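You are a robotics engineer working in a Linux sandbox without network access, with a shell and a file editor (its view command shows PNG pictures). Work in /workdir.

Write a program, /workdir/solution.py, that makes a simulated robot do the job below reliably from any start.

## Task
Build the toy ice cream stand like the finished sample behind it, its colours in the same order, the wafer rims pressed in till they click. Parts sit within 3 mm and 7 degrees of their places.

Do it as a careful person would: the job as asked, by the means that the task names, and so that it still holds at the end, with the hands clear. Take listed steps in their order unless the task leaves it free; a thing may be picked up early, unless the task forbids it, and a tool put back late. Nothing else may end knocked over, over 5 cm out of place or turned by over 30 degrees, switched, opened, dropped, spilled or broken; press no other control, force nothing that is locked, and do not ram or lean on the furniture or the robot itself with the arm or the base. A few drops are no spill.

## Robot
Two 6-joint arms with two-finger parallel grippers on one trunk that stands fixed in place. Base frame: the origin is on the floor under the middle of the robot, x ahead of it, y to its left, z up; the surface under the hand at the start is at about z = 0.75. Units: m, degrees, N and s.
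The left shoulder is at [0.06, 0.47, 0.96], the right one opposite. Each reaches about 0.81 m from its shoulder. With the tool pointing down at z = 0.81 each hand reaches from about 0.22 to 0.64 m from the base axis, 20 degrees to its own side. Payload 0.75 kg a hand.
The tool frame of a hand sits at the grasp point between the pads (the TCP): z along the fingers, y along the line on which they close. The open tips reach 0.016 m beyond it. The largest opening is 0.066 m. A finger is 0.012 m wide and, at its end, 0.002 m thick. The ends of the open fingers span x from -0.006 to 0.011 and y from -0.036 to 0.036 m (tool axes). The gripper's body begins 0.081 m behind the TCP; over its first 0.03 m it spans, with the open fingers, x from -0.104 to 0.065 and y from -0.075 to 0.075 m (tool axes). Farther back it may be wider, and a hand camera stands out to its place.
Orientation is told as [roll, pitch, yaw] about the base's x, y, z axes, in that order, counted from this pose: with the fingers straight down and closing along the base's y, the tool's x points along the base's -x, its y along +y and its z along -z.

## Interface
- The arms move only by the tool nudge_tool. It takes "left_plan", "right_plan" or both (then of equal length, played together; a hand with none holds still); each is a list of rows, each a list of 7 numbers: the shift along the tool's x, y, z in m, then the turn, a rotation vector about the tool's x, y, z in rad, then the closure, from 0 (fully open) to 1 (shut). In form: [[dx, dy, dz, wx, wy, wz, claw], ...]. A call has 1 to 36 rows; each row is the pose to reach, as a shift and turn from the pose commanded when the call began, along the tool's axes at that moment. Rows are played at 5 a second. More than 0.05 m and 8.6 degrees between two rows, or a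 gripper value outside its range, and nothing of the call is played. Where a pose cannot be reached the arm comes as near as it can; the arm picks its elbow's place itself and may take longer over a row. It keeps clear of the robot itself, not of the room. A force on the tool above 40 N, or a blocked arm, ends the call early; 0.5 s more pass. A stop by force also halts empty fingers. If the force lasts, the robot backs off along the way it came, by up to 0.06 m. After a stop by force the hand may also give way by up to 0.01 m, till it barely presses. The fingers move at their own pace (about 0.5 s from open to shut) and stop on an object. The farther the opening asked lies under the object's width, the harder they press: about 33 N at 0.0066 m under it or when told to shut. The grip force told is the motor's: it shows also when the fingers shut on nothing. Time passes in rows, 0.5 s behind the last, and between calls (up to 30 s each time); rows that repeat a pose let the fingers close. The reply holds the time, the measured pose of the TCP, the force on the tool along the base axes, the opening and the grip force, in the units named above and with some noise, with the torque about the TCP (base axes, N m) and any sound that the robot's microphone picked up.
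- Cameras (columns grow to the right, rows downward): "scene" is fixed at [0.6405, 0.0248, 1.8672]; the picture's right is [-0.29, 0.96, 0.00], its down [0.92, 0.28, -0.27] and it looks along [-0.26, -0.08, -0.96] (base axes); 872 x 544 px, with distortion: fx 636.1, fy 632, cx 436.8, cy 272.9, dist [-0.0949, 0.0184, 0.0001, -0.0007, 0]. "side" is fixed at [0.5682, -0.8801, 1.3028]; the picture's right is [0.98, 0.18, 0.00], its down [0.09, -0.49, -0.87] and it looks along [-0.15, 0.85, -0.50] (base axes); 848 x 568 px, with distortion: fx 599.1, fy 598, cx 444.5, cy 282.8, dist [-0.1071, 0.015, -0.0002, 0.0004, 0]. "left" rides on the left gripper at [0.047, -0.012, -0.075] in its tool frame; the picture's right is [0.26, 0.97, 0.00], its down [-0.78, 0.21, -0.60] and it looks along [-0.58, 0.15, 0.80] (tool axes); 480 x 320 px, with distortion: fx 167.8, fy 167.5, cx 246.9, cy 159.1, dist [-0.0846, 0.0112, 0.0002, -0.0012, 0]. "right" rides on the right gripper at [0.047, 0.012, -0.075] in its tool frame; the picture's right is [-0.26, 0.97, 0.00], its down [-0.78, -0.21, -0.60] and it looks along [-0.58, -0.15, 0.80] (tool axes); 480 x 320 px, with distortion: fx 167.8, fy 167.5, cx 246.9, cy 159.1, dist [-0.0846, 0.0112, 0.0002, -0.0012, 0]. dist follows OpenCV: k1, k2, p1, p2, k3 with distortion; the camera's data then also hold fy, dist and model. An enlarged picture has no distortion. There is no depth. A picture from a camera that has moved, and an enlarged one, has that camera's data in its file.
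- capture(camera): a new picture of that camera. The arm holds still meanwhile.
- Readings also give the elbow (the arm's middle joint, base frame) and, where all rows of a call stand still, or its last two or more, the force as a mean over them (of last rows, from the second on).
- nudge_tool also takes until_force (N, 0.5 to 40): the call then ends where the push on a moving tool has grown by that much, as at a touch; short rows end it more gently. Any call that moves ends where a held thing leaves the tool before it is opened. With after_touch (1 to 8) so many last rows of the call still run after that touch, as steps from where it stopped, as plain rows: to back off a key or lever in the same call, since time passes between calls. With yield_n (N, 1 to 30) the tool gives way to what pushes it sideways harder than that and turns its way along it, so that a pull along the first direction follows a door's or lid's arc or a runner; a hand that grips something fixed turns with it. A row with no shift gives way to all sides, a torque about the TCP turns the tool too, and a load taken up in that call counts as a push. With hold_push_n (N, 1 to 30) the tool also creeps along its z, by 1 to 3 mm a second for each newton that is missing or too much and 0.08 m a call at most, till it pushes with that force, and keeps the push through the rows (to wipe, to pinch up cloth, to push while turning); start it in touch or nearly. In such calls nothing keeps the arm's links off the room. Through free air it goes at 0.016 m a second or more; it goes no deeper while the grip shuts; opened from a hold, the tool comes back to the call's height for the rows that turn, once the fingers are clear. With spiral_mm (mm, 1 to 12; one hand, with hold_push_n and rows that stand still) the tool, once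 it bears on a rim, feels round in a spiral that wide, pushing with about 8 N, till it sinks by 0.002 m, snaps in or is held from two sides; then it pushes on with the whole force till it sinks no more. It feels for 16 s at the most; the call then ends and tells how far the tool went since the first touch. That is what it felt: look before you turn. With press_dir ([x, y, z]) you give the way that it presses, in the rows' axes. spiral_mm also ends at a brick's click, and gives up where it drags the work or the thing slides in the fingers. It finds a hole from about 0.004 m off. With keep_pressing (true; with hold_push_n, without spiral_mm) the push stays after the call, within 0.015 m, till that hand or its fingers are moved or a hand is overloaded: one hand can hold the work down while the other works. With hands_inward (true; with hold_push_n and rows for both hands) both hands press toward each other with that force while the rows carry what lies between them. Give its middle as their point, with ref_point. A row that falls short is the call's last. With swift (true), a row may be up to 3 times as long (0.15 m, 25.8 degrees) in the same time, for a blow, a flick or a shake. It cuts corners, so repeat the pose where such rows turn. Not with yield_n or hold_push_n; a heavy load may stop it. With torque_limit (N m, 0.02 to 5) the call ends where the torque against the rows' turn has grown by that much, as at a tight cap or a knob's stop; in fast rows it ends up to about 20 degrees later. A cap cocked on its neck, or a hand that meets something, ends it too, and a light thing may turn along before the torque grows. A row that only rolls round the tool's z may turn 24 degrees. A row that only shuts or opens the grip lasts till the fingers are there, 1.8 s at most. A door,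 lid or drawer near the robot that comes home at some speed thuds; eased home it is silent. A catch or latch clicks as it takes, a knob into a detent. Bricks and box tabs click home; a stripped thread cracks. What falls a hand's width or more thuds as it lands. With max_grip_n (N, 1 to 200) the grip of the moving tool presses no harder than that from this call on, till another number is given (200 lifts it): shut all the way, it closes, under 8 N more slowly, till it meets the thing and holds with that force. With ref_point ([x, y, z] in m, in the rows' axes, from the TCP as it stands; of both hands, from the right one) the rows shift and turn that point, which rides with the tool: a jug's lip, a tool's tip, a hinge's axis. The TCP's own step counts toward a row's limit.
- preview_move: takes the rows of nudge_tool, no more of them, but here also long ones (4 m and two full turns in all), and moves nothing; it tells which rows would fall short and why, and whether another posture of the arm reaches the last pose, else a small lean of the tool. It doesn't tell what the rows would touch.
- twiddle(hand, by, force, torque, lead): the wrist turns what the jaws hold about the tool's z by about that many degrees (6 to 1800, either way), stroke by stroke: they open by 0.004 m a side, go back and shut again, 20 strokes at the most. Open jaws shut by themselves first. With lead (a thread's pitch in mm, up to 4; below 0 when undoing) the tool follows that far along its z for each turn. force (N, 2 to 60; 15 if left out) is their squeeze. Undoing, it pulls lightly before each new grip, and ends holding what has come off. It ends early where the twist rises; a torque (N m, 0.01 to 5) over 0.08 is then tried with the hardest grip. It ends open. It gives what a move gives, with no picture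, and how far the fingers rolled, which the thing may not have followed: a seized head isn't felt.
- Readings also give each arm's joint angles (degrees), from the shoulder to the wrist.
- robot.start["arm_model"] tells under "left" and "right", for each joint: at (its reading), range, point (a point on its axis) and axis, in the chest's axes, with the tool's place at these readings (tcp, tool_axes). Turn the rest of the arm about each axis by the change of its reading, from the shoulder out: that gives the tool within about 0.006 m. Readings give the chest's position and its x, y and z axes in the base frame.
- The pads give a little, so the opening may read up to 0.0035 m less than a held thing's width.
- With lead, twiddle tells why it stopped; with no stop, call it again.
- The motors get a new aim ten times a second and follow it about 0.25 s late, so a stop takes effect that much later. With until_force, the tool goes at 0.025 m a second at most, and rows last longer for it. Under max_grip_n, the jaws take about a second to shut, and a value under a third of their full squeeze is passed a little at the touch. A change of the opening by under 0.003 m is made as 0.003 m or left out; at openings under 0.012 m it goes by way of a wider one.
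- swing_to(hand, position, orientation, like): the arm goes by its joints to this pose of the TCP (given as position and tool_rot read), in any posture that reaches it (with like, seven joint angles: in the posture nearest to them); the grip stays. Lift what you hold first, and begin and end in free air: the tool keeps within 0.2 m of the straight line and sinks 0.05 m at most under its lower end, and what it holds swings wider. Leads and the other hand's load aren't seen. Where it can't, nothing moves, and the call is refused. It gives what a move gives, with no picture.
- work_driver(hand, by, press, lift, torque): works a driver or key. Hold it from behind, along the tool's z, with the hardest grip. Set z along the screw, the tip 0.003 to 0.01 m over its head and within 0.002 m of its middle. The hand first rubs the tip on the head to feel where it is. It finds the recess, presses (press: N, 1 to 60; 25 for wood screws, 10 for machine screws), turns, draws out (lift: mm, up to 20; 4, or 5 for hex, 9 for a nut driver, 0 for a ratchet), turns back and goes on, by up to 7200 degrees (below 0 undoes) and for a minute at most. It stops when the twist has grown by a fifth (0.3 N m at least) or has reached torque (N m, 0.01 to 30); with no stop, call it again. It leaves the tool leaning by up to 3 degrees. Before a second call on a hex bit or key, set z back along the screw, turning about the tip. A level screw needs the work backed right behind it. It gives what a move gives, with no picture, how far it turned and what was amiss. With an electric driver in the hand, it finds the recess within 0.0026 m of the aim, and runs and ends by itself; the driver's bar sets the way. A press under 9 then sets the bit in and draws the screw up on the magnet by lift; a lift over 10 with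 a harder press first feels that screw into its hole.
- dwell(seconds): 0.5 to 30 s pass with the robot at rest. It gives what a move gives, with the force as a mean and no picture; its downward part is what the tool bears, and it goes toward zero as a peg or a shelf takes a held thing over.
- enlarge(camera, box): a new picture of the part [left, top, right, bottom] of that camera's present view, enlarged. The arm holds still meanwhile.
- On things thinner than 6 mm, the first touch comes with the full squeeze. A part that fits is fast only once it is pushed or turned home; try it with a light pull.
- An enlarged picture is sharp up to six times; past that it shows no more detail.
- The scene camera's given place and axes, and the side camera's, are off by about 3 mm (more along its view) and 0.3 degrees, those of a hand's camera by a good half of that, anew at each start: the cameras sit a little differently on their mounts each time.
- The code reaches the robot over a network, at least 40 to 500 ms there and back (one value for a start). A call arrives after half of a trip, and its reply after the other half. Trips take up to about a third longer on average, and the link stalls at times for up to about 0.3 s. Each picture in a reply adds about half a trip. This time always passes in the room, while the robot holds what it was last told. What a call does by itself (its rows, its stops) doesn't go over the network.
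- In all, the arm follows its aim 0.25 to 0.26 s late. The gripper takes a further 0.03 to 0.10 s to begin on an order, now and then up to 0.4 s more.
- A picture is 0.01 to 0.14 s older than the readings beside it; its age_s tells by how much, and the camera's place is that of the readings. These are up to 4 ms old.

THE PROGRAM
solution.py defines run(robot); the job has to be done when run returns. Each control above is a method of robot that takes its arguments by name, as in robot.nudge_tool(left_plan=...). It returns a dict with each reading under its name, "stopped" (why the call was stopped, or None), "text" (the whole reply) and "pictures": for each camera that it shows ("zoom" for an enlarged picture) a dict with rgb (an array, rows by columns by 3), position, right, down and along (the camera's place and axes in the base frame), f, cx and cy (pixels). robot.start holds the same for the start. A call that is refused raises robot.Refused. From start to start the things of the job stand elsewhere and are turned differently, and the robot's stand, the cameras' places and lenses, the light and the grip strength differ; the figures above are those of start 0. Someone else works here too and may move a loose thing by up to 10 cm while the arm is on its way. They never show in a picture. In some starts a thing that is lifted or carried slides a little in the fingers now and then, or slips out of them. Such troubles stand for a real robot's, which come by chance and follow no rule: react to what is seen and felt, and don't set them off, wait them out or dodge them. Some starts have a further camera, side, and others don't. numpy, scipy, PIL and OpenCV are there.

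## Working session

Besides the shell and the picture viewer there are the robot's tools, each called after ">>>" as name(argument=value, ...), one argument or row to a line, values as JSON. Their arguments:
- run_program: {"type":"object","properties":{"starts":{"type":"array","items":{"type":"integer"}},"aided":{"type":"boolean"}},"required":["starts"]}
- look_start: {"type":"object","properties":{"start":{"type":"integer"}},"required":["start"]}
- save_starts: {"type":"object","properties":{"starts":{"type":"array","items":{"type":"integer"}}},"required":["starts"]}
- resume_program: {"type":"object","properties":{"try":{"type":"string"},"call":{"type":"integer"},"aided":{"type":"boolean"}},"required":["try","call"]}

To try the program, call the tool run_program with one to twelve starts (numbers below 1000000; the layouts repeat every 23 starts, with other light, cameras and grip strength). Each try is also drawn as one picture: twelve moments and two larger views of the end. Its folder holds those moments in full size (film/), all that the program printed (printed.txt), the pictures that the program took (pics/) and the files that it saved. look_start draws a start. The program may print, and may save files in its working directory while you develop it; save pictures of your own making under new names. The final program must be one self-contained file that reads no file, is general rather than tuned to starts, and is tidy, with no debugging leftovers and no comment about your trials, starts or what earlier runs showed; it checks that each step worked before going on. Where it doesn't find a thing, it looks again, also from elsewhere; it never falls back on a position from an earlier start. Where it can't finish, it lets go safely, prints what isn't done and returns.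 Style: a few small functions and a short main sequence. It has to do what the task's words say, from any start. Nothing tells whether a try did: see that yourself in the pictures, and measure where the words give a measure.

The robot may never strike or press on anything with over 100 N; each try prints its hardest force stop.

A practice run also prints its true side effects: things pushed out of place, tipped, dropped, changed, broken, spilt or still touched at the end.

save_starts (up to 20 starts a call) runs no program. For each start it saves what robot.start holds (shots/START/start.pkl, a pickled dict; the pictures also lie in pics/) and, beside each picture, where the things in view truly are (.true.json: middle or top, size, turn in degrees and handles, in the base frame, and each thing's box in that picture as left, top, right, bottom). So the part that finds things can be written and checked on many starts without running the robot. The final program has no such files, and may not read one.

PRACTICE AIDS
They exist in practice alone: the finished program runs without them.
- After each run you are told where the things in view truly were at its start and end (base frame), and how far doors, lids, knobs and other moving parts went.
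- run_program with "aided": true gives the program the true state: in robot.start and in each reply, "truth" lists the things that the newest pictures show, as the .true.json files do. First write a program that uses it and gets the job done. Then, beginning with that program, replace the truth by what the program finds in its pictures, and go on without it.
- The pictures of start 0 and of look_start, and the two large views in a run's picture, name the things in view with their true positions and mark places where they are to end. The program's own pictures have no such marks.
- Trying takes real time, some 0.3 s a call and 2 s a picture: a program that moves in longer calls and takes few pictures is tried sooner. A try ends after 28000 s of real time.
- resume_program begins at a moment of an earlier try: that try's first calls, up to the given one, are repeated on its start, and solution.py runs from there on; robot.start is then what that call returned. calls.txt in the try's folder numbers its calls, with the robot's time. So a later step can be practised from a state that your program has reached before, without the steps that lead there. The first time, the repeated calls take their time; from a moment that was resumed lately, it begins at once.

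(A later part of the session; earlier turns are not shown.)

View /workdir/v/a.png

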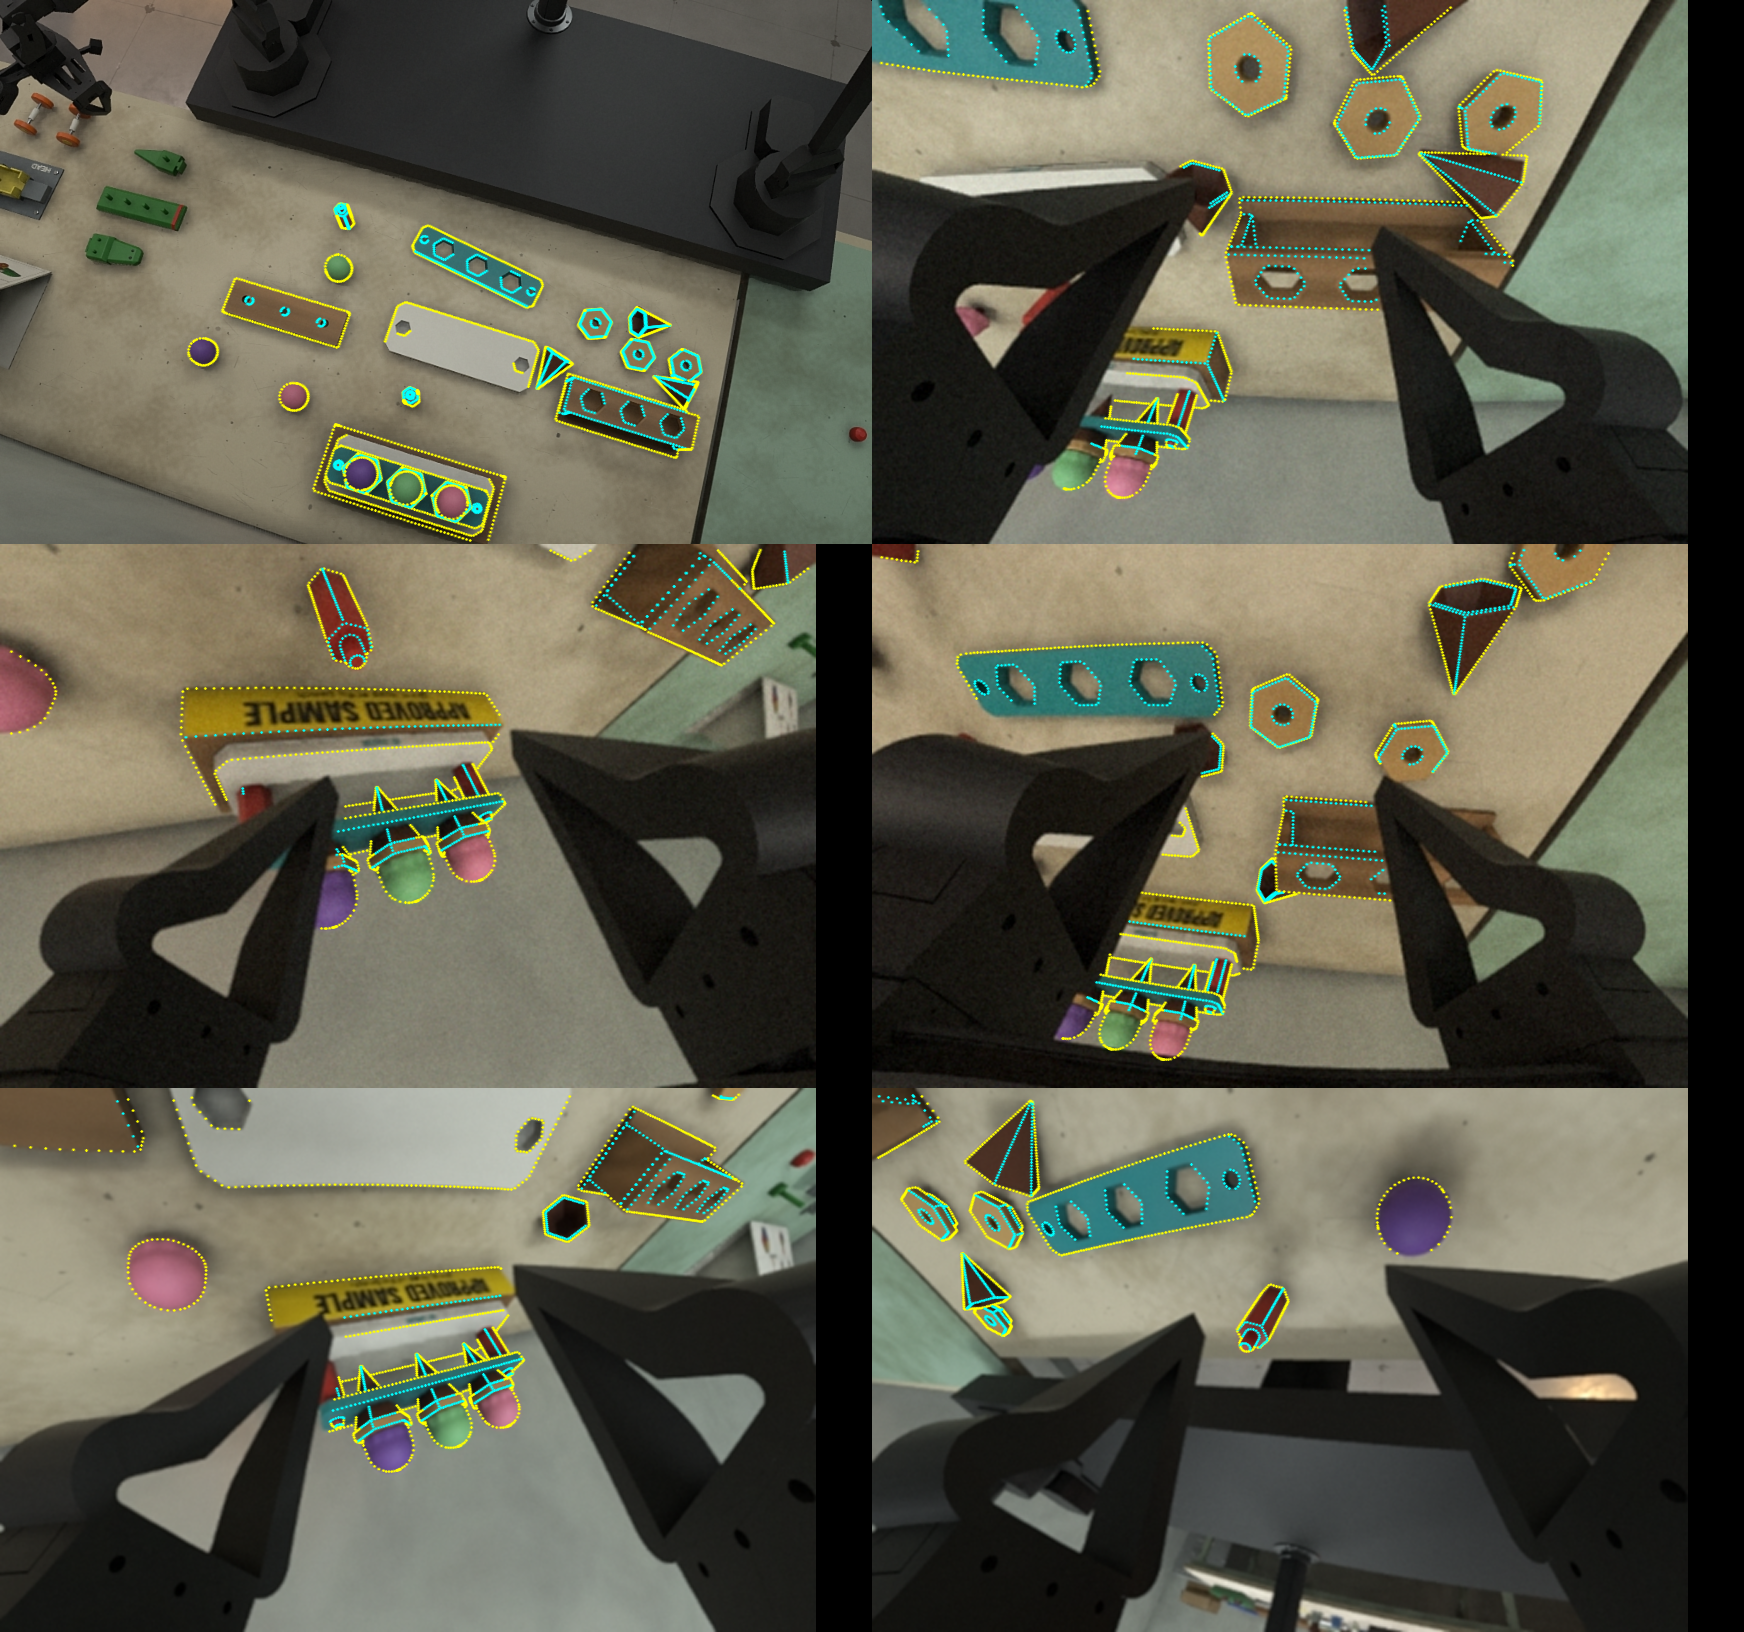

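```bash
cd /workdir && ls -la . src tools runs | head -120
```

```text
.:
total 44
drwxr-xr-x  9 agent agent 4096 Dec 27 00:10 .
drwxr-xr-x 22 root  root  4096 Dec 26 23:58 ..
drwxr-xr-x  2 agent agent 4096 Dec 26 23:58 pics
drwxr-xr-x  8 agent agent 4096 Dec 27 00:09 runs
drwxr-xr-x 42 agent agent 4096 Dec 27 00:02 shots
-rw-r--r--  1 agent agent 1897 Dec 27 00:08 solution.py
drwxr-xr-x  3 agent agent 4096 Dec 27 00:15 src
drwxr-xr-x  3 agent agent 4096 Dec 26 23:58 start0
drwxr-xr-x  2 agent agent 4096 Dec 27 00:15 tools
drwxr-xr-x  2 agent agent 4096 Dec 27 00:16 v

runs:
total 32
drwxr-xr-x 8 agent agent 4096 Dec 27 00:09 .
drwxr-xr-x 9 agent agent 4096 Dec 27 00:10 ..
drwxr-xr-x 3 agent agent 4096 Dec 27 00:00 002_start1
drwxr-xr-x 4 agent agent 4096 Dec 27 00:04 004_start0
drwxr-xr-x 4 agent agent 4096 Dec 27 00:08 005_start0
drwxr-xr-x 4 agent agent 4096 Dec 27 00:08 005_start3
drwxr-xr-x 4 agent agent 4096 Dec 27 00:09 006_start8
drwxr-xr-x 4 agent agent 4096 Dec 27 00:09 006_start9

src:
total 76
drwxr-xr-x 3 agent agent  4096 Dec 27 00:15 .
drwxr-xr-x 9 agent agent  4096 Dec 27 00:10 ..
drwxr-xr-x 2 agent agent  4096 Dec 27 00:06 __pycache__
-rw-r--r-- 1 agent agent  5114 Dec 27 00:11 geo0.py
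-rw-r--r-- 1 agent agent  3071 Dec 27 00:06 kin0.py
-rw-r--r-- 1 agent agent 22037 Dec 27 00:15 lib.py
-rw-r--r-- 1 agent agent  9621 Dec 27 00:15 p1_geometry.py
-rw-r--r-- 1 agent agent 12416 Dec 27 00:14 p2_pictures.py

tools:
total 36
drwxr-xr-x 2 agent agent 4096 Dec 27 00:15 .
drwxr-xr-x 9 agent agent 4096 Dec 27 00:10 ..
-rw-r--r-- 1 agent agent  256 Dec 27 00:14 build.py
-rw-r--r-- 1 agent agent 4845 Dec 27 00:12 bundle.py
-rw-r--r-- 1 agent agent 1423 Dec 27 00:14 dbg.py
-rw-r--r-- 1 agent agent 2854 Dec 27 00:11 dims.py
-rw-r--r-- 1 agent agent 2072 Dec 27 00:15 handloc.py
-rw-r--r-- 1 agent agent  622 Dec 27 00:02 mont.py
```

```bash
cd /workdir && cat src/p1_geometry.py src/p2_pictures.py
```

```text
"""Builds the toy ice cream stand like the sample behind it.

The overhead camera finds the parts.  The hand cameras tell where a hand truly is and how a part
sits in its fingers, by fitting the parts' known outlines to the picture.  Every grasp is planned
together with its placement, so that the arm can reach both and touches nothing else.
"""
import cv2
import numpy as np
from scipy.spatial.transform import Rotation

MM, DEG = 1e-3, np.pi / 180
TABLE = 0.75
UP = np.array([0.0, 0.0, 1.0])


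class Failed(Exception):
    """A step did not work out."""


# ---------------------------------------------------------------- poses

def norm(v):
    return np.linalg.norm(v, axis=-1)


def unit(v):
    return v / np.maximum(norm(v), 1e-12)[..., None]


def turn(vector):
    """Rotation matrices of rotation vectors."""
    vector = np.array(vector, float)
    return Rotation.from_rotvec(vector.reshape(-1, 3)).as_matrix().reshape(vector.shape + (3,))


def rx(angle):
    return turn(np.multiply.outer(angle, [1, 0, 0]))


def ry(angle):
    return turn(np.multiply.outer(angle, [0, 1, 0]))


def rz(angle):
    return turn(np.multiply.outer(angle, UP))


def pose(R=np.eye(3), p=(0, 0, 0)):
    T = np.zeros(np.broadcast_shapes(np.shape(R)[:-2], np.shape(p)[:-1]) + (4, 4))
    T[..., :3, :3], T[..., :3, 3], T[..., 3, 3] = R, p, 1
    return T


def shift(x=0.0, y=0.0, z=0.0):
    return pose(p=(x, y, z))


inv = np.linalg.inv


def apply(T, points):
    """Points moved by a pose, or by each of many poses."""
    return points @ np.swapaxes(T[..., :3, :3], -1, -2) + (T[..., None, :3, 3] if T.ndim > 2 else T[:3, 3])


def twist(x, pivot):
    """The motion that turns by x[3:] about the pivot and shifts by x[:3]."""
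    R = turn(x[..., 3:])
    return pose(R, pivot + x[..., :3] - R @ pivot)


def untwist(T, pivot):
    return np.r_[apply(T, pivot) - pivot, Rotation.from_matrix(T[:3, :3]).as_rotvec()]


def apart(A, B):
    """Distance and angle between two poses."""
    x = untwist(B @ inv(A), A[:3, 3])
    return norm(x[:3]), norm(x[3:])


def tilt_of(T):
    return np.arccos(np.clip(T[..., 2, 2], -1, 1))


def wrap(angle):
    return (angle + np.pi) % (2 * np.pi) - np.pi


# ---------------------------------------------------------------- shapes (sizes in mm)

def ring(n, radius, z, x=0):
    a = np.arange(n) * 2 * np.pi / n
    return np.c_[x + radius * np.cos(a), radius * np.sin(a), np.full(n, z)] * MM


def hexagon(flats, z, x=0):
    return ring(6, flats / np.sqrt(3), z, x)


def oblong(x0, x1, y0, y1, z):
    return np.array([(x1, y1, z), (x0, y1, z), (x0, y0, z), (x1, y0, z)]) * MM


def octagon(length, width, cut, z):
    a, b = length / 2, width / 2
    half = [(a, b - cut), (a - cut, b), (cut - a, b), (-a, b - cut)]
    return np.array([(s * x, s * y, z) for s in (1, -1) for x, y in half]) * MM


class Solid:
    """A convex body through a stack of outlines.  An edge is its two ends and two face normals."""

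    def __init__(self, *outlines):
        V = np.array(outlines)
        W = np.roll(V, -1, 1)
        side = unit(np.cross(W[1:] - V[:-1], V[1:] - W[:-1]))
        cap = np.broadcast_to(UP, V[:1].shape)
        faces = np.concatenate([-cap, side, cap])
        normals = np.vstack([-UP, side.reshape(-1, 3), UP])
        anchors = np.vstack([V[0, 0], V[:-1].reshape(-1, 3), V[-1, 0]])
        self.normals, self.offsets = normals, (normals * anchors).sum(1)
        self.corners = V.reshape(-1, 3)
        self.middle = self.corners.mean(0)
        self.radius = norm(self.corners - self.middle).max()
        self.edges = np.concatenate([np.stack([V, W, faces[:-1], faces[1:]], 2).reshape(-1, 4, 3),
                                     np.stack([V[:-1], V[1:], side, np.roll(side, 1, 1)], 2).reshape(-1, 4, 3)])

    def distance(self, points):
        return (points @ self.normals.T - self.offsets).max(-1)


def box(x0, x1, y0, y1, z0, z1):
    return Solid(oblong(x0, x1, y0, y1, z0), oblong(x0, x1, y0, y1, z1))


def lathe(n, *profile):
    return Solid(*[ring(n, radius, z) for radius, z in profile])


def hexagonal(*profile):
    return Solid(*[hexagon(flats, z) for flats, z in profile])


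def hole_edges(outline):
    ends, up = np.roll(outline, -1, 0), np.broadcast_to(UP, outline.shape)
    return np.stack([outline, ends, up, unit(np.cross(up, ends - outline))], 1)


class Shape:
    """Solids with holes in their top, and points along the edges that show in pictures."""

    def __init__(self, solids, holes=(), step=2.5, top_only=False):
        self.solids, self.holes = solids, holes
        self.corners = np.vstack([s.corners for s in solids])
        self.middle = (self.corners.min(0) + self.corners.max(0)) / 2
        self.radius = norm(self.corners - self.middle).max()
        E = np.concatenate([s.edges for s in solids] + [hole_edges(h) for h in holes])
        if top_only:
            E = E[E[:, :2, 2].min(1) > self.corners[:, 2].max() - 1e-5]
        counts = np.maximum(1, np.round(norm(E[:, 1] - E[:, 0]) / (step * MM))).astype(int)
        t = np.concatenate([(np.arange(n) + .5) / n for n in counts])[:, None]
        E = np.repeat(E, counts, 0)
        self.points, self.along = E[:, 0] * (1 - t) + E[:, 1] * t, unit(E[:, 1] - E[:, 0])
        self.faces = E[:, 2:]
        self.sharp = (E[:, 2] * E[:, 3]).sum(1) < .7
        self.skin = self.surface_points()

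    def distance(self, points):
        return np.min([s.distance(points) for s in self.solids], 0)

    def surface_points(self, cell=6 * MM):
        """Points about a cell apart all over the surface, for keeping clear of it."""
        low, high = self.corners.min(0), self.corners.max(0)
        grid = np.stack(np.meshgrid(*[np.linspace(a, b, int((b - a) / cell) + 2) for a, b in zip(low, high)]), -1)
        found = [self.corners]
        for solid in self.solids:
            P = grid.reshape(-1, 3)
            P = P[np.abs(solid.distance(P)) < cell * .7]
            for _ in range(3):
                gaps = P @ solid.normals.T - solid.offsets
                P = P - solid.normals[gaps.argmax(1)] * gaps.max(1)[:, None]
            found.append(P)
        P = np.vstack(found)
        return P[np.unique(np.round(P / (cell * .6)), axis=0, return_index=True)[1]]


SOCKET_X, CONE_X = 108, 68
SHAPES = {
    'base': Shape([Solid(octagon(260, 92, 12, 0), octagon(260, 92, 12, 16))],
                  [hexagon(25, 16, x) for x in (-SOCKET_X, SOCKET_X)], 4, top_only=True),
    'deck': Shape([Solid(octagon(244, 55.8, 8, 0), octagon(244, 55.8, 8, 10))],
                  [hexagon(36, 10, x) for x in (-CONE_X, 0, CONE_X)]
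                  + [ring(16, 6.8, 10, x) for x in (-SOCKET_X, SOCKET_X)], 4),
    'pillar': Shape([hexagonal((23.8, 0), (23.8, 63.2), (22.5, 63.9)), lathe(16, (6, 63.9), (6, 77), (4.05, 80))]),
    'cone': Shape([hexagonal((1.6, 0), (47.5, 69.5))], [hexagon(42, 69.5)]),
    'rim': Shape([hexagonal((34.8, 0), (41.6, 8.4)), hexagonal((50.9, 8.4), (50.9, 16), (49, 17))],
                 [ring(16, 8.5, 17)]),
    'scoop': Shape([lathe(24, (22, 14.4), (23.3, 15.8), (22.7, 29),
                          *[(22.7 * np.cos(a), 29 + 22.6 * np.sin(a)) for a in np.arange(12, 90, 12) * DEG]),
                    lathe(16, (4, 0), (6, 2.5), (6, 14.4))], step=4),
    'rack': Shape([box(-108, 108, -28, 28, 56, 66), box(-108, 108, -42, 42, 0, 6),
                   box(-108, -98, -28, 28, 6, 56), box(98, 108, -28, 28, 6, 56)],
                  [hexagon(36, 66, x) for x in (-CONE_X, 0, CONE_X)], 5),
    'board': Shape([box(-108, 108, -32, 32, 0, 19)], [ring(16, 7, 19, x) for x in (-CONE_X, 0, CONE_X)], 5),
    'plinth': Shape([box(-145, 145, -55, 55, 0, 50)], step=6),
}


def hand_shape(gap):
    """The gripper in its tool frame, with the fingertips this far apart."""
    g = gap / MM / 2
    sections = [(-70, -24, 29, 8.2, 26), (-48, -23, 29, 6.1, 25.5), (-20, -13.5, 19, 3.5, 17.5), (16.5, -.5, 10.3, 0, 1.5)]
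    fingers = [Solid(*[oblong(x0, x1, *sorted((s * (g + y0), s * (g + y1))), z) for z, x0, x1, y0, y1 in sections])
               for s in (1, -1)]
    return fingers + [box(-20, 20, -75, 75, -96, -69), box(-34, 30, -60, 60, -100, -90), box(20, 65, -25, 25, -92, -65),
                      box(-109, -30, -24, 24, -138, -90), box(-35, 25, -35, 35, -225, -96)]


class Thing:
    def __init__(self, kind, T, colour=None):
        self.kind, self.T, self.shape = kind, T, SHAPES[kind]
        self.colour = colour or COLOUR_OF[kind]

    @property
    def middle(self):
        return apply(self.T, self.shape.middle)

    def at(self, T):
        return Thing(self.kind, T, self.colour)


COLOUR_OF = {'base': 'white', 'deck': 'teal', 'pillar': 'red', 'cone': 'brown', 'rim': 'tan',
             'rack': 'wood', 'board': 'wood', 'plinth': 'wood'}
FLAVOURS = ('pink', 'green', 'purple')

# Where each part belongs, in the frame of the base.
PILLAR_Z, DECK_Z, CONE_Z, RIM_Z, SCOOP_Z = np.array([4, 68, 26, 87.1, 89.7]) * MM


def place_of(kind, slot):
    across = {'pillar': SOCKET_X, 'deck': 0}.get(kind, CONE_X) * slot * MM
    return shift(across, 0, {'pillar': PILLAR_Z, 'deck': DECK_Z, 'cone': CONE_Z, 'rim': RIM_Z, 'scoop': SCOOP_Z}[kind])


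def sample_things(T, flavours):
    """The finished stand on its plinth."""
    base = T @ shift(z=50 * MM)
    things = [Thing('plinth', T), Thing('base', base)]
    things += [Thing(kind, base @ place_of(kind, slot)) for kind, slots in
               (('pillar', (-1, 1)), ('deck', (0,)), ('cone', (-1, 0, 1)), ('rim', (-1, 0, 1))) for slot in slots]
    return things + [Thing('scoop', base @ place_of('scoop', slot), f) for slot, f in zip((-1, 0, 1), flavours)]


# ---------------------------------------------------------------- pictures

# log(red/green), log(blue/green) and log brightness against the table's; spread of the brightness below and above
PALETTE = {
    'table': (0, 0, 0, .6, .15), 'shade': (-.03, .1, -1.2, .7, .5), 'mat': (-.24, .03, -.1, .5, .3),
    'white': (-.05, .1, .25, .12, .3), 'teal': (-.8, .17, -.5, .6, .4), 'red': (.95, -.03, -.85, .6, .4),
    'brown': (.42, -.15, -1.1, 1., .25), 'tan': (.15, -.27, -.18, .3, .25), 'wood': (.2, -.19, -.55, .6, .17),
    'pink': (.46, .3, -.15, .6, .3), 'green': (-.45, -.24, -.25, .45, .3), 'purple': (.24, .73, -.45, .6, .4),
    'toy': (-.66, -.52, -.8, .6, .3), 'yellow': (.08, -1.1, -.5, .6, .4),
}
COLOURS = list(PALETTE)


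def colour_shares(rgb, table):
    """For each pixel, how likely it is to be of each colour of the palette."""
    rel = np.log(rgb + 3) - np.log(table + 3).astype(np.float32)
    u, v, bright = rel[..., 0] - rel[..., 1], rel[..., 2] - rel[..., 1], rel.mean(-1)
    grain = .035 + 1.2 / (rgb.mean(-1) + 8)
    odds = []
    for cu, cv, level, below, above in PALETTE.values():
        size = float(np.hypot(cu, cv))
        a, b = (cu / size, cv / size) if size else (1, 0)
        along, across = grain + .2 * size, grain + .07 * size
        far = (((u - cu) * a + (v - cv) * b) / along) ** 2 + (((v - cv) * a - (u - cu) * b) / across) ** 2
        far += ((bright - level) / np.where(bright < level, np.float32(below), np.float32(above))) ** 2
        odds.append((1 + far / 8) ** -5.5 / (along * across * (below + above)))
    odds = np.stack(odds, -1)
    return odds / odds.sum(-1, keepdims=True)


class View:
    """A picture with its camera.  T is the camera's pose; blind is a mask of what the fingers hide."""

    def __init__(self, picture, T=None, table=None):
        self.rgb = picture['rgb'].astype(np.float32)
        self.size = np.array(self.rgb.shape[1::-1])
        U, _, Vt = np.linalg.svd(np.c_[picture['right'], picture['down'], picture['along']])
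        self.T = pose(U @ Vt, picture['position']) if T is None else T
        self.focal = np.array([picture['f'], picture.get('fy', picture['f'])])
        self.centre = np.array([picture['cx'], picture['cy']])
        self.dist = np.array(picture.get('dist', np.zeros(5)), float)
        self.table, self.shares, self.blind = table, None, np.zeros(self.rgb.shape[:2], np.uint8)

    @property
    def eye(self):
        return self.T[:3, 3]

    def project(self, points):
        Q = (points - self.eye) @ self.T[:3, :3]
        depth = np.maximum(Q[..., 2], 1e-3)
        x, y = np.clip(Q[..., 0] / depth, -3, 3), np.clip(Q[..., 1] / depth, -3, 3)
        r = x * x + y * y
        k1, k2, p1, p2, _ = self.dist
        k = 1 + k1 * r + k2 * r * r
        bent = np.stack([x * k + 2 * p1 * x * y + p2 * (r + 2 * x * x), y * k + p1 * (r + 2 * y * y) + 2 * p2 * x * y], -1)
        return bent * self.focal + self.centre

    def ground(self, pixels, z):
        """The points at height z that these pixels show."""
        flat = (np.reshape(pixels, (-1, 1, 2)) - self.centre) / self.focal
        flat = cv2.undistortPoints(flat, np.eye(3), self.dist)[:, 0]
        rays = np.c_[flat, np.ones(len(flat))] @ self.T[:3, :3].T
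        return self.eye + rays * ((z - self.eye[2]) / rays[:, 2])[:, None]

    def shows(self, pixels, margin=3):
        inside = ((pixels > margin) & (pixels < self.size - 1 - margin)).all(-1)
        return inside & (self.lookup(self.blind, pixels) == 0)

    def lookup(self, image, pixels):
        index = np.clip(np.round(pixels), 0, self.size - 1).astype(int)
        return image[index[..., 1], index[..., 0]]

    def scale(self, point):
        """Pixels to the metre at this point."""
        return self.focal[0] / norm(point - self.eye)

    def share(self, *colours):
        if self.shares is None:
            self.shares = colour_shares(cv2.GaussianBlur(self.rgb, (0, 0), .7), self.table)
        return self.shares[..., [COLOURS.index(c) for c in colours]].sum(-1)

    def table_colour(self, things=()):
        """The colour of the bare table top in this picture, or None if little of it shows."""
        grid = np.stack(np.meshgrid(np.arange(.26, .7, .012), np.arange(-.42, .42, .012), [TABLE]), -1).reshape(-1, 3)
        pixels = self.project(grid)
        colours = self.lookup(self.rgb, pixels[self.shows(pixels) & ~hidden(grid, self.eye, things, .01)])
        if len(colours) < 150:
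            return None
        return np.median(colours[colours[:, 1] > np.percentile(colours[:, 1], 35)], 0)

    def paint(self, solids, T, mask=None):
        """The mask of what these solids cover."""
        mask = np.zeros_like(self.blind) if mask is None else mask
        for solid in solids:
            points = apply(T, np.linspace(solid.edges[:, 0], solid.edges[:, 1], 4).reshape(-1, 3))
            points = points[(points - self.eye) @ self.T[:3, 2] > .005]
            if len(points):
                cv2.fillConvexPoly(mask, cv2.convexHull(np.round(self.project(points) * 4).astype(np.int32)), 1, shift=2)
        return mask


def hidden(points, eye, things, grow=0.0):
    """Which of the points lie behind one of the things."""
    out = np.zeros(len(points), bool)
    for thing in things:
        back = inv(thing.T)
        P = apply(back, points)
        rays = apply(back, eye) - P
        length, rays = norm(rays), unit(rays)
        for solid in thing.shape.solids:
            nearest = P + rays * np.clip(((solid.middle - P) * rays).sum(1), 0, length)[:, None]
            i = np.flatnonzero(norm(nearest - solid.middle) < solid.radius + grow)
            if len(i):
                slope = rays[i] @ solid.normals.T
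                t = (solid.offsets + grow - P[i] @ solid.normals.T) / np.where(np.abs(slope) < 1e-9, 1e-9, slope)
                out[i] |= np.where(slope < 0, t, 0).max(1) < np.minimum(np.where(slope >= 0, t, 9).min(1), length[i])
    return out


class Outline:
    """The edge points of a thing that a view should show: each with its pixel, its outward normal
    in the picture, and whether it borders on the background (else it is a crease)."""

    def __init__(self, thing, view, others=()):
        shape, R = thing.shape, thing.T[:3, :3]
        facing = (unit(apply(inv(thing.T), view.eye) - shape.points)[:, None] * shape.faces).sum(2)
        turning = facing.prod(1) < 0
        i = np.flatnonzero(turning | (shape.sharp & (facing.min(1) > .2)))
        i = i[view.shows(view.project(apply(thing.T, shape.points[i])))]
        points = apply(thing.T, shape.points[i])
        seen = ~hidden(points, view.eye, [thing], -.2 * MM) & ~hidden(points, view.eye, others, .7 * MM)
        i, self.points = i[seen], points[seen]
        self.pixels = view.project(self.points)
        along = view.project(self.points + shape.along[i] @ R.T * 1e-4) - self.pixels
        self.length = np.clip(norm(along) / 1e-4 / view.scale(self.points), 0, 1)
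        outward = view.project(self.points + shape.faces[i].sum(1) @ R.T * 1e-4) - self.pixels
        normals = unit(along)[:, ::-1] * [1, -1]
        self.normals = normals * np.where((outward * normals).sum(1) < 0, -1, 1)[:, None]
        beyond = self.points + unit(self.points - view.eye) * .15
        before_itself = hidden(beyond + unit(shape.faces[i].sum(1) @ R.T) * 2 * MM, view.eye, [thing])
        self.border = turning[i] & ~before_itself
        self.colours = ('tan', 'wood') if thing.colour in ('tan', 'wood') else (thing.colour,)
        if thing.kind == 'base':
            self.border[:] = True

    def measure(self, view, reach):
        """How far along each normal the edge truly lies, and how clearly it shows (0 to 1)."""
        steps = np.arange(-reach - 2.5, reach + 2.6, .5)
        sideways = self.normals[:, ::-1] * [1, -1]
        lines = (self.pixels[:, None] + steps[:, None] * self.normals[:, None]).astype(np.float32)

        def read(image, side=0):
            return cv2.remap(image, lines + side * sideways[:, None].astype(np.float32), None, cv2.INTER_LINEAR,
                             borderMode=cv2.BORDER_REPLICATE)

        profile = sum(read(view.rgb, side) for side in (-1, 0, 1)) / 3
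        slope = norm(profile[:, 5:-2] - profile[:, 2:-5])
        own = read(view.share(*self.colours))
        inner, outer = np.maximum(own[:, :-7], own[:, 1:-6]), np.minimum(own[:, 7:], own[:, 6:-1])
        fitting = np.where(self.border[:, None], inner * (1 - .85 * outer), .5 * np.maximum(inner, outer) * (reach < 4))
        places = (steps[3:-4] + steps[4:-3]) / 2
        left, mid, right = slope[:, :-2], slope[:, 1:-1], slope[:, 2:]
        clear = (mid >= np.maximum(left, right)) * (fitting[:, 1:-1] * mid ** 2 / (mid ** 2 + 12 ** 2))
        best = (clear * np.exp(-.5 * (places[1:-1] / (reach + 1)) ** 2) * mid ** .3).argmax(1)
        left, mid, right, clear = (a[np.arange(len(a)), best] for a in (left, mid, right, clear))
        return places[1:-1][best] + .25 * (left - right) / np.minimum(left - 2 * mid + right, -1e-6) * (clear > 0), clear


def align(things, views, pivot, spread, others=(), reaches=(6, 4, 3, 2, 1.5), start=np.eye(4)):
    """The motion that lays the things' edges on those in the views.

    spread says how far it is expected to go, along and about each axis.  Also returned: the share of
    the border that was found in place, the number of such points, and the information on the motion."""
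    prior = np.diag(1 / np.square(spread))
    motion, found, expected, info = start, 0, 0, np.zeros((6, 6))
    for reach in reaches:
        moved = [t.at(motion @ t.T) for t in things]
        rows = []
        for view in views:
            for thing in moved:
                line = Outline(thing, view, [t for t in moved if t is not thing] + list(others))
                if len(line.points):
                    nudged = view.project(apply(twist(np.eye(6) * 1e-5, pivot), line.points))
                    slopes = ((nudged - line.pixels) * line.normals).sum(2).T / 1e-5
                    offsets, clear = line.measure(view, reach)
                    density = np.clip(view.scale(line.points) * line.length * MM, .05, 1)
                    rows.append(np.c_[slopes, offsets, clear * density, line.border, clear])
        if not rows:
            break
        rows = np.vstack(rows)
        J, offsets, weights, border, clear = rows[:, :6], *rows[:, 6:].T
        x, so_far = np.zeros(6), untwist(motion, pivot)
        for width in (reach, reach * .6, reach * .4, reach * .4):
            w = weights / (1 + ((offsets - J @ x) / width) ** 2) ** 2 / (.5 + .15 * reach) ** 2
            info = J.T @ (J * w[:, None])
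            x = np.linalg.solve(info + prior, J.T @ (w * offsets) - prior @ so_far)
        motion = twist(x, pivot) @ motion
        found, expected = (border * (clear > .15) * (np.abs(offsets - J @ x) < 1.2)).sum(), border.sum()
    return motion, found / max(expected, 1), found, info


def rough_align(things, view, pivot, spread, others=(), rounds=4, tries=600):
    """A first guess for align where the things may be far off: the motion, among many drawn from
    the spread, that puts their colours inside their outlines and other colours outside."""
    rng = np.random.default_rng(0)
    best, width = np.zeros(6), np.array(spread, float)
    for _ in range(rounds):
        moved = [t.at(twist(best, pivot) @ t.T) for t in things]
        draws = best + np.vstack([np.zeros(6), rng.normal(size=(tries, 6)) * width])
        motions = twist(draws, pivot) @ inv(twist(best, pivot))
        score = -.3 * np.square(draws / spread).sum(1)
        for thing in moved:
            line = Outline(thing, view, [t for t in moved if t is not thing] + list(others))
            i = np.flatnonzero(line.border)
            i = i[::len(i) // 50 + 1]
            if len(i):
                blur = np.clip(norm(width[:3]) * view.scale(thing.middle) * .15 + norm(width[3:]) * 12, 1, 5)
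                own = cv2.GaussianBlur(view.share(*line.colours), (0, 0), blur)
                pixels, step = view.project(apply(motions, line.points[i])), line.normals[i] * (1 + blur)
                gain = view.lookup(own, pixels - step) - view.lookup(own, pixels + step)
                score += (gain * view.shows(pixels)).sum(1)
        elite = draws[np.argsort(-score)[:12]]
        best, width = elite[0], np.maximum(elite.std(0) * .6, width * .4)
    return twist(best, pivot)
```

```bash
cd /workdir && cat src/kin0.py tools/dbg.py tools/build.py tools/handloc.py
```

```text
import numpy as np
from scipy.spatial.transform import Rotation as Rot
UPPER, FORE, HAND, BEND = 0.3058, 0.3, 0.19975, np.radians(78.775)
SIDE={'left':1,'right':-1}
DOWN=np.diag([-1.,1,-1])
H2T=np.array([[0,0,1.],[0,1,0],[-1,0,0]])
def rx(a): return Rot.from_rotvec(np.multiply.outer(a,[1,0,0])).as_matrix()
def ry(a): return Rot.from_rotvec(np.multiply.outer(a,[0,1,0])).as_matrix()
def rz(a): return Rot.from_rotvec(np.multiply.outer(a,[0,0,1])).as_matrix()
def pose(R,p):
    T=np.eye(4);T[:3,:3]=R;T[:3,3]=p;return T
def shoulder(h): return np.array([.06,.47*SIDE[h],.96])
def joints(r,h):
    q=np.radians(r[h+'_joint angles']); s=-SIDE[h]
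    return np.array([s*q[0],q[1],q[3],s*q[4],q[5],s*q[6]])
def fk(h,q):
    A=rz(q[0]); e=shoulder(h)+A@ry(q[1]-BEND)[:,0]*UPPER
    F=A@ry(q[1]+q[2]-np.pi/2); w=e+F[:,0]*FORE
    H=F@rx(q[3])@ry(q[4])@rx(q[5])
    return pose(H@H2T,w+H[:,0]*HAND)
def ik(h,T,flip=False):
    w=T[:3,3]-HAND*T[:3,2]-shoulder(h)
    az=np.arctan2(w[1],w[0]); d=np.linalg.norm(w)
    c=(d*d-UPPER**2-FORE**2)/(2*UPPER*FORE)
    if abs(c)>1: return None
    b=np.arccos(c); el1=np.arctan2(w[2],np.hypot(w[0],w[1]))+np.arctan2(FORE*np.sin(b),UPPER+FORE*c)
    q1=BEND-el1; q2=np.pi/2-q1-(el1-b)
    M=(rz(az)@ry(q1+q2-np.pi/2)).T@T[:3,:3]@H2T.T
    s=-1 if flip else 1
    p=s*np.arccos(np.clip(M[0,0],-1,1))
    return np.array([az,q1,q2,np.arctan2(s*M[1,0],-s*M[2,0]),p,np.arctan2(s*M[0,1],s*M[0,2])])
def read_pose(r,h):
    return pose(Rot.from_euler('xyz',r[h+'_tool_rot'],degrees=True).as_matrix()@DOWN,r[h+'_position'])
def tool(p,az,tilt,roll=0):
    "fingers lean by tilt toward azimuth az"
    return pose(rz(np.radians(az))@ry(-np.radians(tilt))@DOWN@rz(np.radians(roll)),p)
def row(T0,T,claw):
    D=np.linalg.inv(T0)@T
    return [*map(float,D[:3,3]),*map(float,Rot.from_matrix(D[:3,:3]).as_rotvec()),float(claw)]
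def line(T0,T1,step=.03,turn=7):
    rv=Rot.from_matrix(T0[:3,:3].T@T1[:3,:3]).as_rotvec(); d=T1[:3,3]-T0[:3,3]
    n=int(max(1,np.ceil(np.linalg.norm(d)/step),np.ceil(np.degrees(np.linalg.norm(rv))/turn)))
    return [pose(T0[:3,:3]@Rot.from_rotvec(rv*k/n).as_matrix(),T0[:3,3]+d*k/n) for k in range(1,n+1)]
class Arm:
    def __init__(s,robot,h):
        s.robot,s.h=robot,h; s.r=robot.start; s.cmd=pose(DOWN,np.array(s.r[h+'_position'])+[0,0,.006]); s.claw=0
    def play(s,Ts,**k):
        for i in range(0,len(Ts),36):
            s.r=s.robot.nudge_tool(**{s.h+'_plan':[row(s.cmd,T,s.claw) for T in Ts[i:i+36]]},**k)
            s.cmd=Ts[i:i+36][-1]
            if s.r['stopped']: print('STOP',s.r['stopped']); break
        return s.r
    def go(s,T,hold=1,**k): return s.play(line(s.cmd,T)+[T]*hold,**k)
    def goq(s,T,flip=False):
        q0=ik(s.h,s.cmd,joints(s.r,s.h)[4]<0); q1=ik(s.h,T,flip)
        n=2
        while True:
            Ts=[fk(s.h,q0+(q1-q0)*k/n) for k in range(n+1)]
            D=np.array([row(a,b,0) for a,b in zip(Ts,Ts[1:])])
            if np.linalg.norm(D[:,:3],axis=1).max()<.04 and np.linalg.norm(D[:,3:6],axis=1).max()<.14: break
            n+=1
        return s.play(Ts[1:]+[T])
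import sys,pickle,json,time; sys.path[:0]=['/workdir/src','/workdir/tools']
from lib import *
from mont import mont
np.set_printoptions(precision=2,suppress=True,linewidth=170)
COL={'table':(150,170,180),'shade':(40,40,40),'mat':(150,200,150),'white':(255,255,255),'teal':(200,200,0),'red':(0,0,255),'brown':(20,40,110),'tan':(0,200,255),'wood':(40,110,170),'pink':(200,130,255),'green':(0,255,0),'purple':(200,0,130),'toy':(0,110,0),'yellow':(0,255,255),'finger':(0,0,0)}
def labels(v):
    v.share('table'); return np.array([COL[c] for c in COLOURS],np.uint8)[v.shares.argmax(-1)]
def draw(view,things,scale=1,gamma=1,blind=False):
    im=(255*(view.rgb[...,::-1]/255)**gamma).astype(np.uint8)
    if blind: im[view.blind>0,0]=120
    im=cv2.resize(im,None,fx=scale,fy=scale,interpolation=cv2.INTER_CUBIC)
    for t in things:
        l=Outline(t,view,[o for o in things if o is not t])
        for p,r in zip((l.pixels+.5)*scale-.5,l.border): cv2.circle(im,tuple(np.round(p*16).astype(int)),12,(0,255,255) if r else (255,255,0),-1,cv2.LINE_AA,4)
    return im
def start(s): return pickle.load(open(f'/workdir/shots/{s}/start.pkl','rb'))
def truth(s):
    out={}
    for c in ('scene','side','left','right'):
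        try:
            for t in json.load(open(f'/workdir/shots/{s}/pics/000_{c}.true.json'))['things']: out[t['name'],tuple(t['centre'])]=t
        except FileNotFoundError: pass
    return list(out.values())
import glob,sys
src=''.join(open(f).read() for f in sorted(glob.glob('/workdir/src/p[0-9]_*.py')))
open('/workdir/src/lib.py','w').write(src)
if len(sys.argv)>1:
    open('/workdir/solution.py','w').write(src+''.join(open(f).read() for f in sys.argv[2:]))
import sys; sys.path[:0]=['tools']
from dbg import *
from kin0 import read_pose, joints, ik
K={'stand base':'base','cone deck':'deck','stand pillar':'pillar','wafer cone':'cone','wafer rim':'rim','ice cream scoop':'scoop'}
poses=pickle.load(open('v/poses.pkl','rb')); out=[]; ims=[]
for s,ps in zip((0,3),poses):
    d=pickle.load(open(f'runs/005_start{s}/data.pkl','rb'))
    sc=View(d['scene']); sc.table=sc.table_colour(); things=[]
    for n,T in ps:
        col=None
        if K[n]=='scoop': col=max(FLAVOURS,key=lambda f:sc.lookup(sc.share(f),sc.project(T[:3,3]+[0,0,.03])))
        things.append(Thing(K[n],T,col))
    cam=align(things,[sc],sc.eye,[.004]*3+[.006]*3)[0]; sc.T=inv(cam)@sc.T
    for t in truth(s):
        k={'wooden cone stand':'rack','peg board':'board'}.get(t['name'])
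        if k:
            th=Thing(k,pose(rz(t['yaw']*DEG),[*t['centre'][:2],.75])); m,q,_,_=align([th],[sc],th.middle,[.001,.001,1e-5,1e-5,1e-5,.01],things,(2,1.5)); things.append(th.at(m@th.T))
    things+=sample_things(pose(rz(-90*DEG),[.702,0,.75] if s==0 else [.752,.05,.75]),('pink','green','purple'))
    ims.append(draw(sc,things))
    for i,l in enumerate(d['log']):
        t0=time.time(); h=l['h']; v=View(l['pic']); T=read_pose(l['r'],h); C0=v.T.copy()
        v.blind=cv2.dilate(v.paint(hand_shape(.066)[:2],T),np.ones((9,9)))
        v.table=v.table_colour(things)
        if v.table is None: continue
        piv=apply(T,np.array([0,0,-.1])); sp=[.008]*3+[3*DEG]*3
        m=rough_align(things,v,piv,sp)
        m,q,n,info=align(things,[v],piv,sp,start=m)
        v.T=inv(m)@v.T; sd=np.sqrt(np.diag(np.linalg.inv(info+np.eye(6))))
        x=untwist(inv(m),T[:3,3])
        print(s,h,i,'q %.2f n %d'%(q,n),x[:3]*1000,x[3:]/DEG,sd[:3]*1000,sd[3:]/DEG,'%.1f'%(time.time()-t0)) if i%3==0 else 0
        out.append(dict(s=s,h=h,q=joints(l['r'],h),T=T,C0=C0,C=v.T,info=info,piv=piv,quality=q,n=n,cmd=l['cmd']))
        if i%12==2: ims.append(draw(v,things,1.7))
pickle.dump(out,open('v/handloc.pkl','wb'))
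mont([ims[0],ims[1],ims[3],ims[6],ims[8],ims[9]],2,'v/a.png')
```

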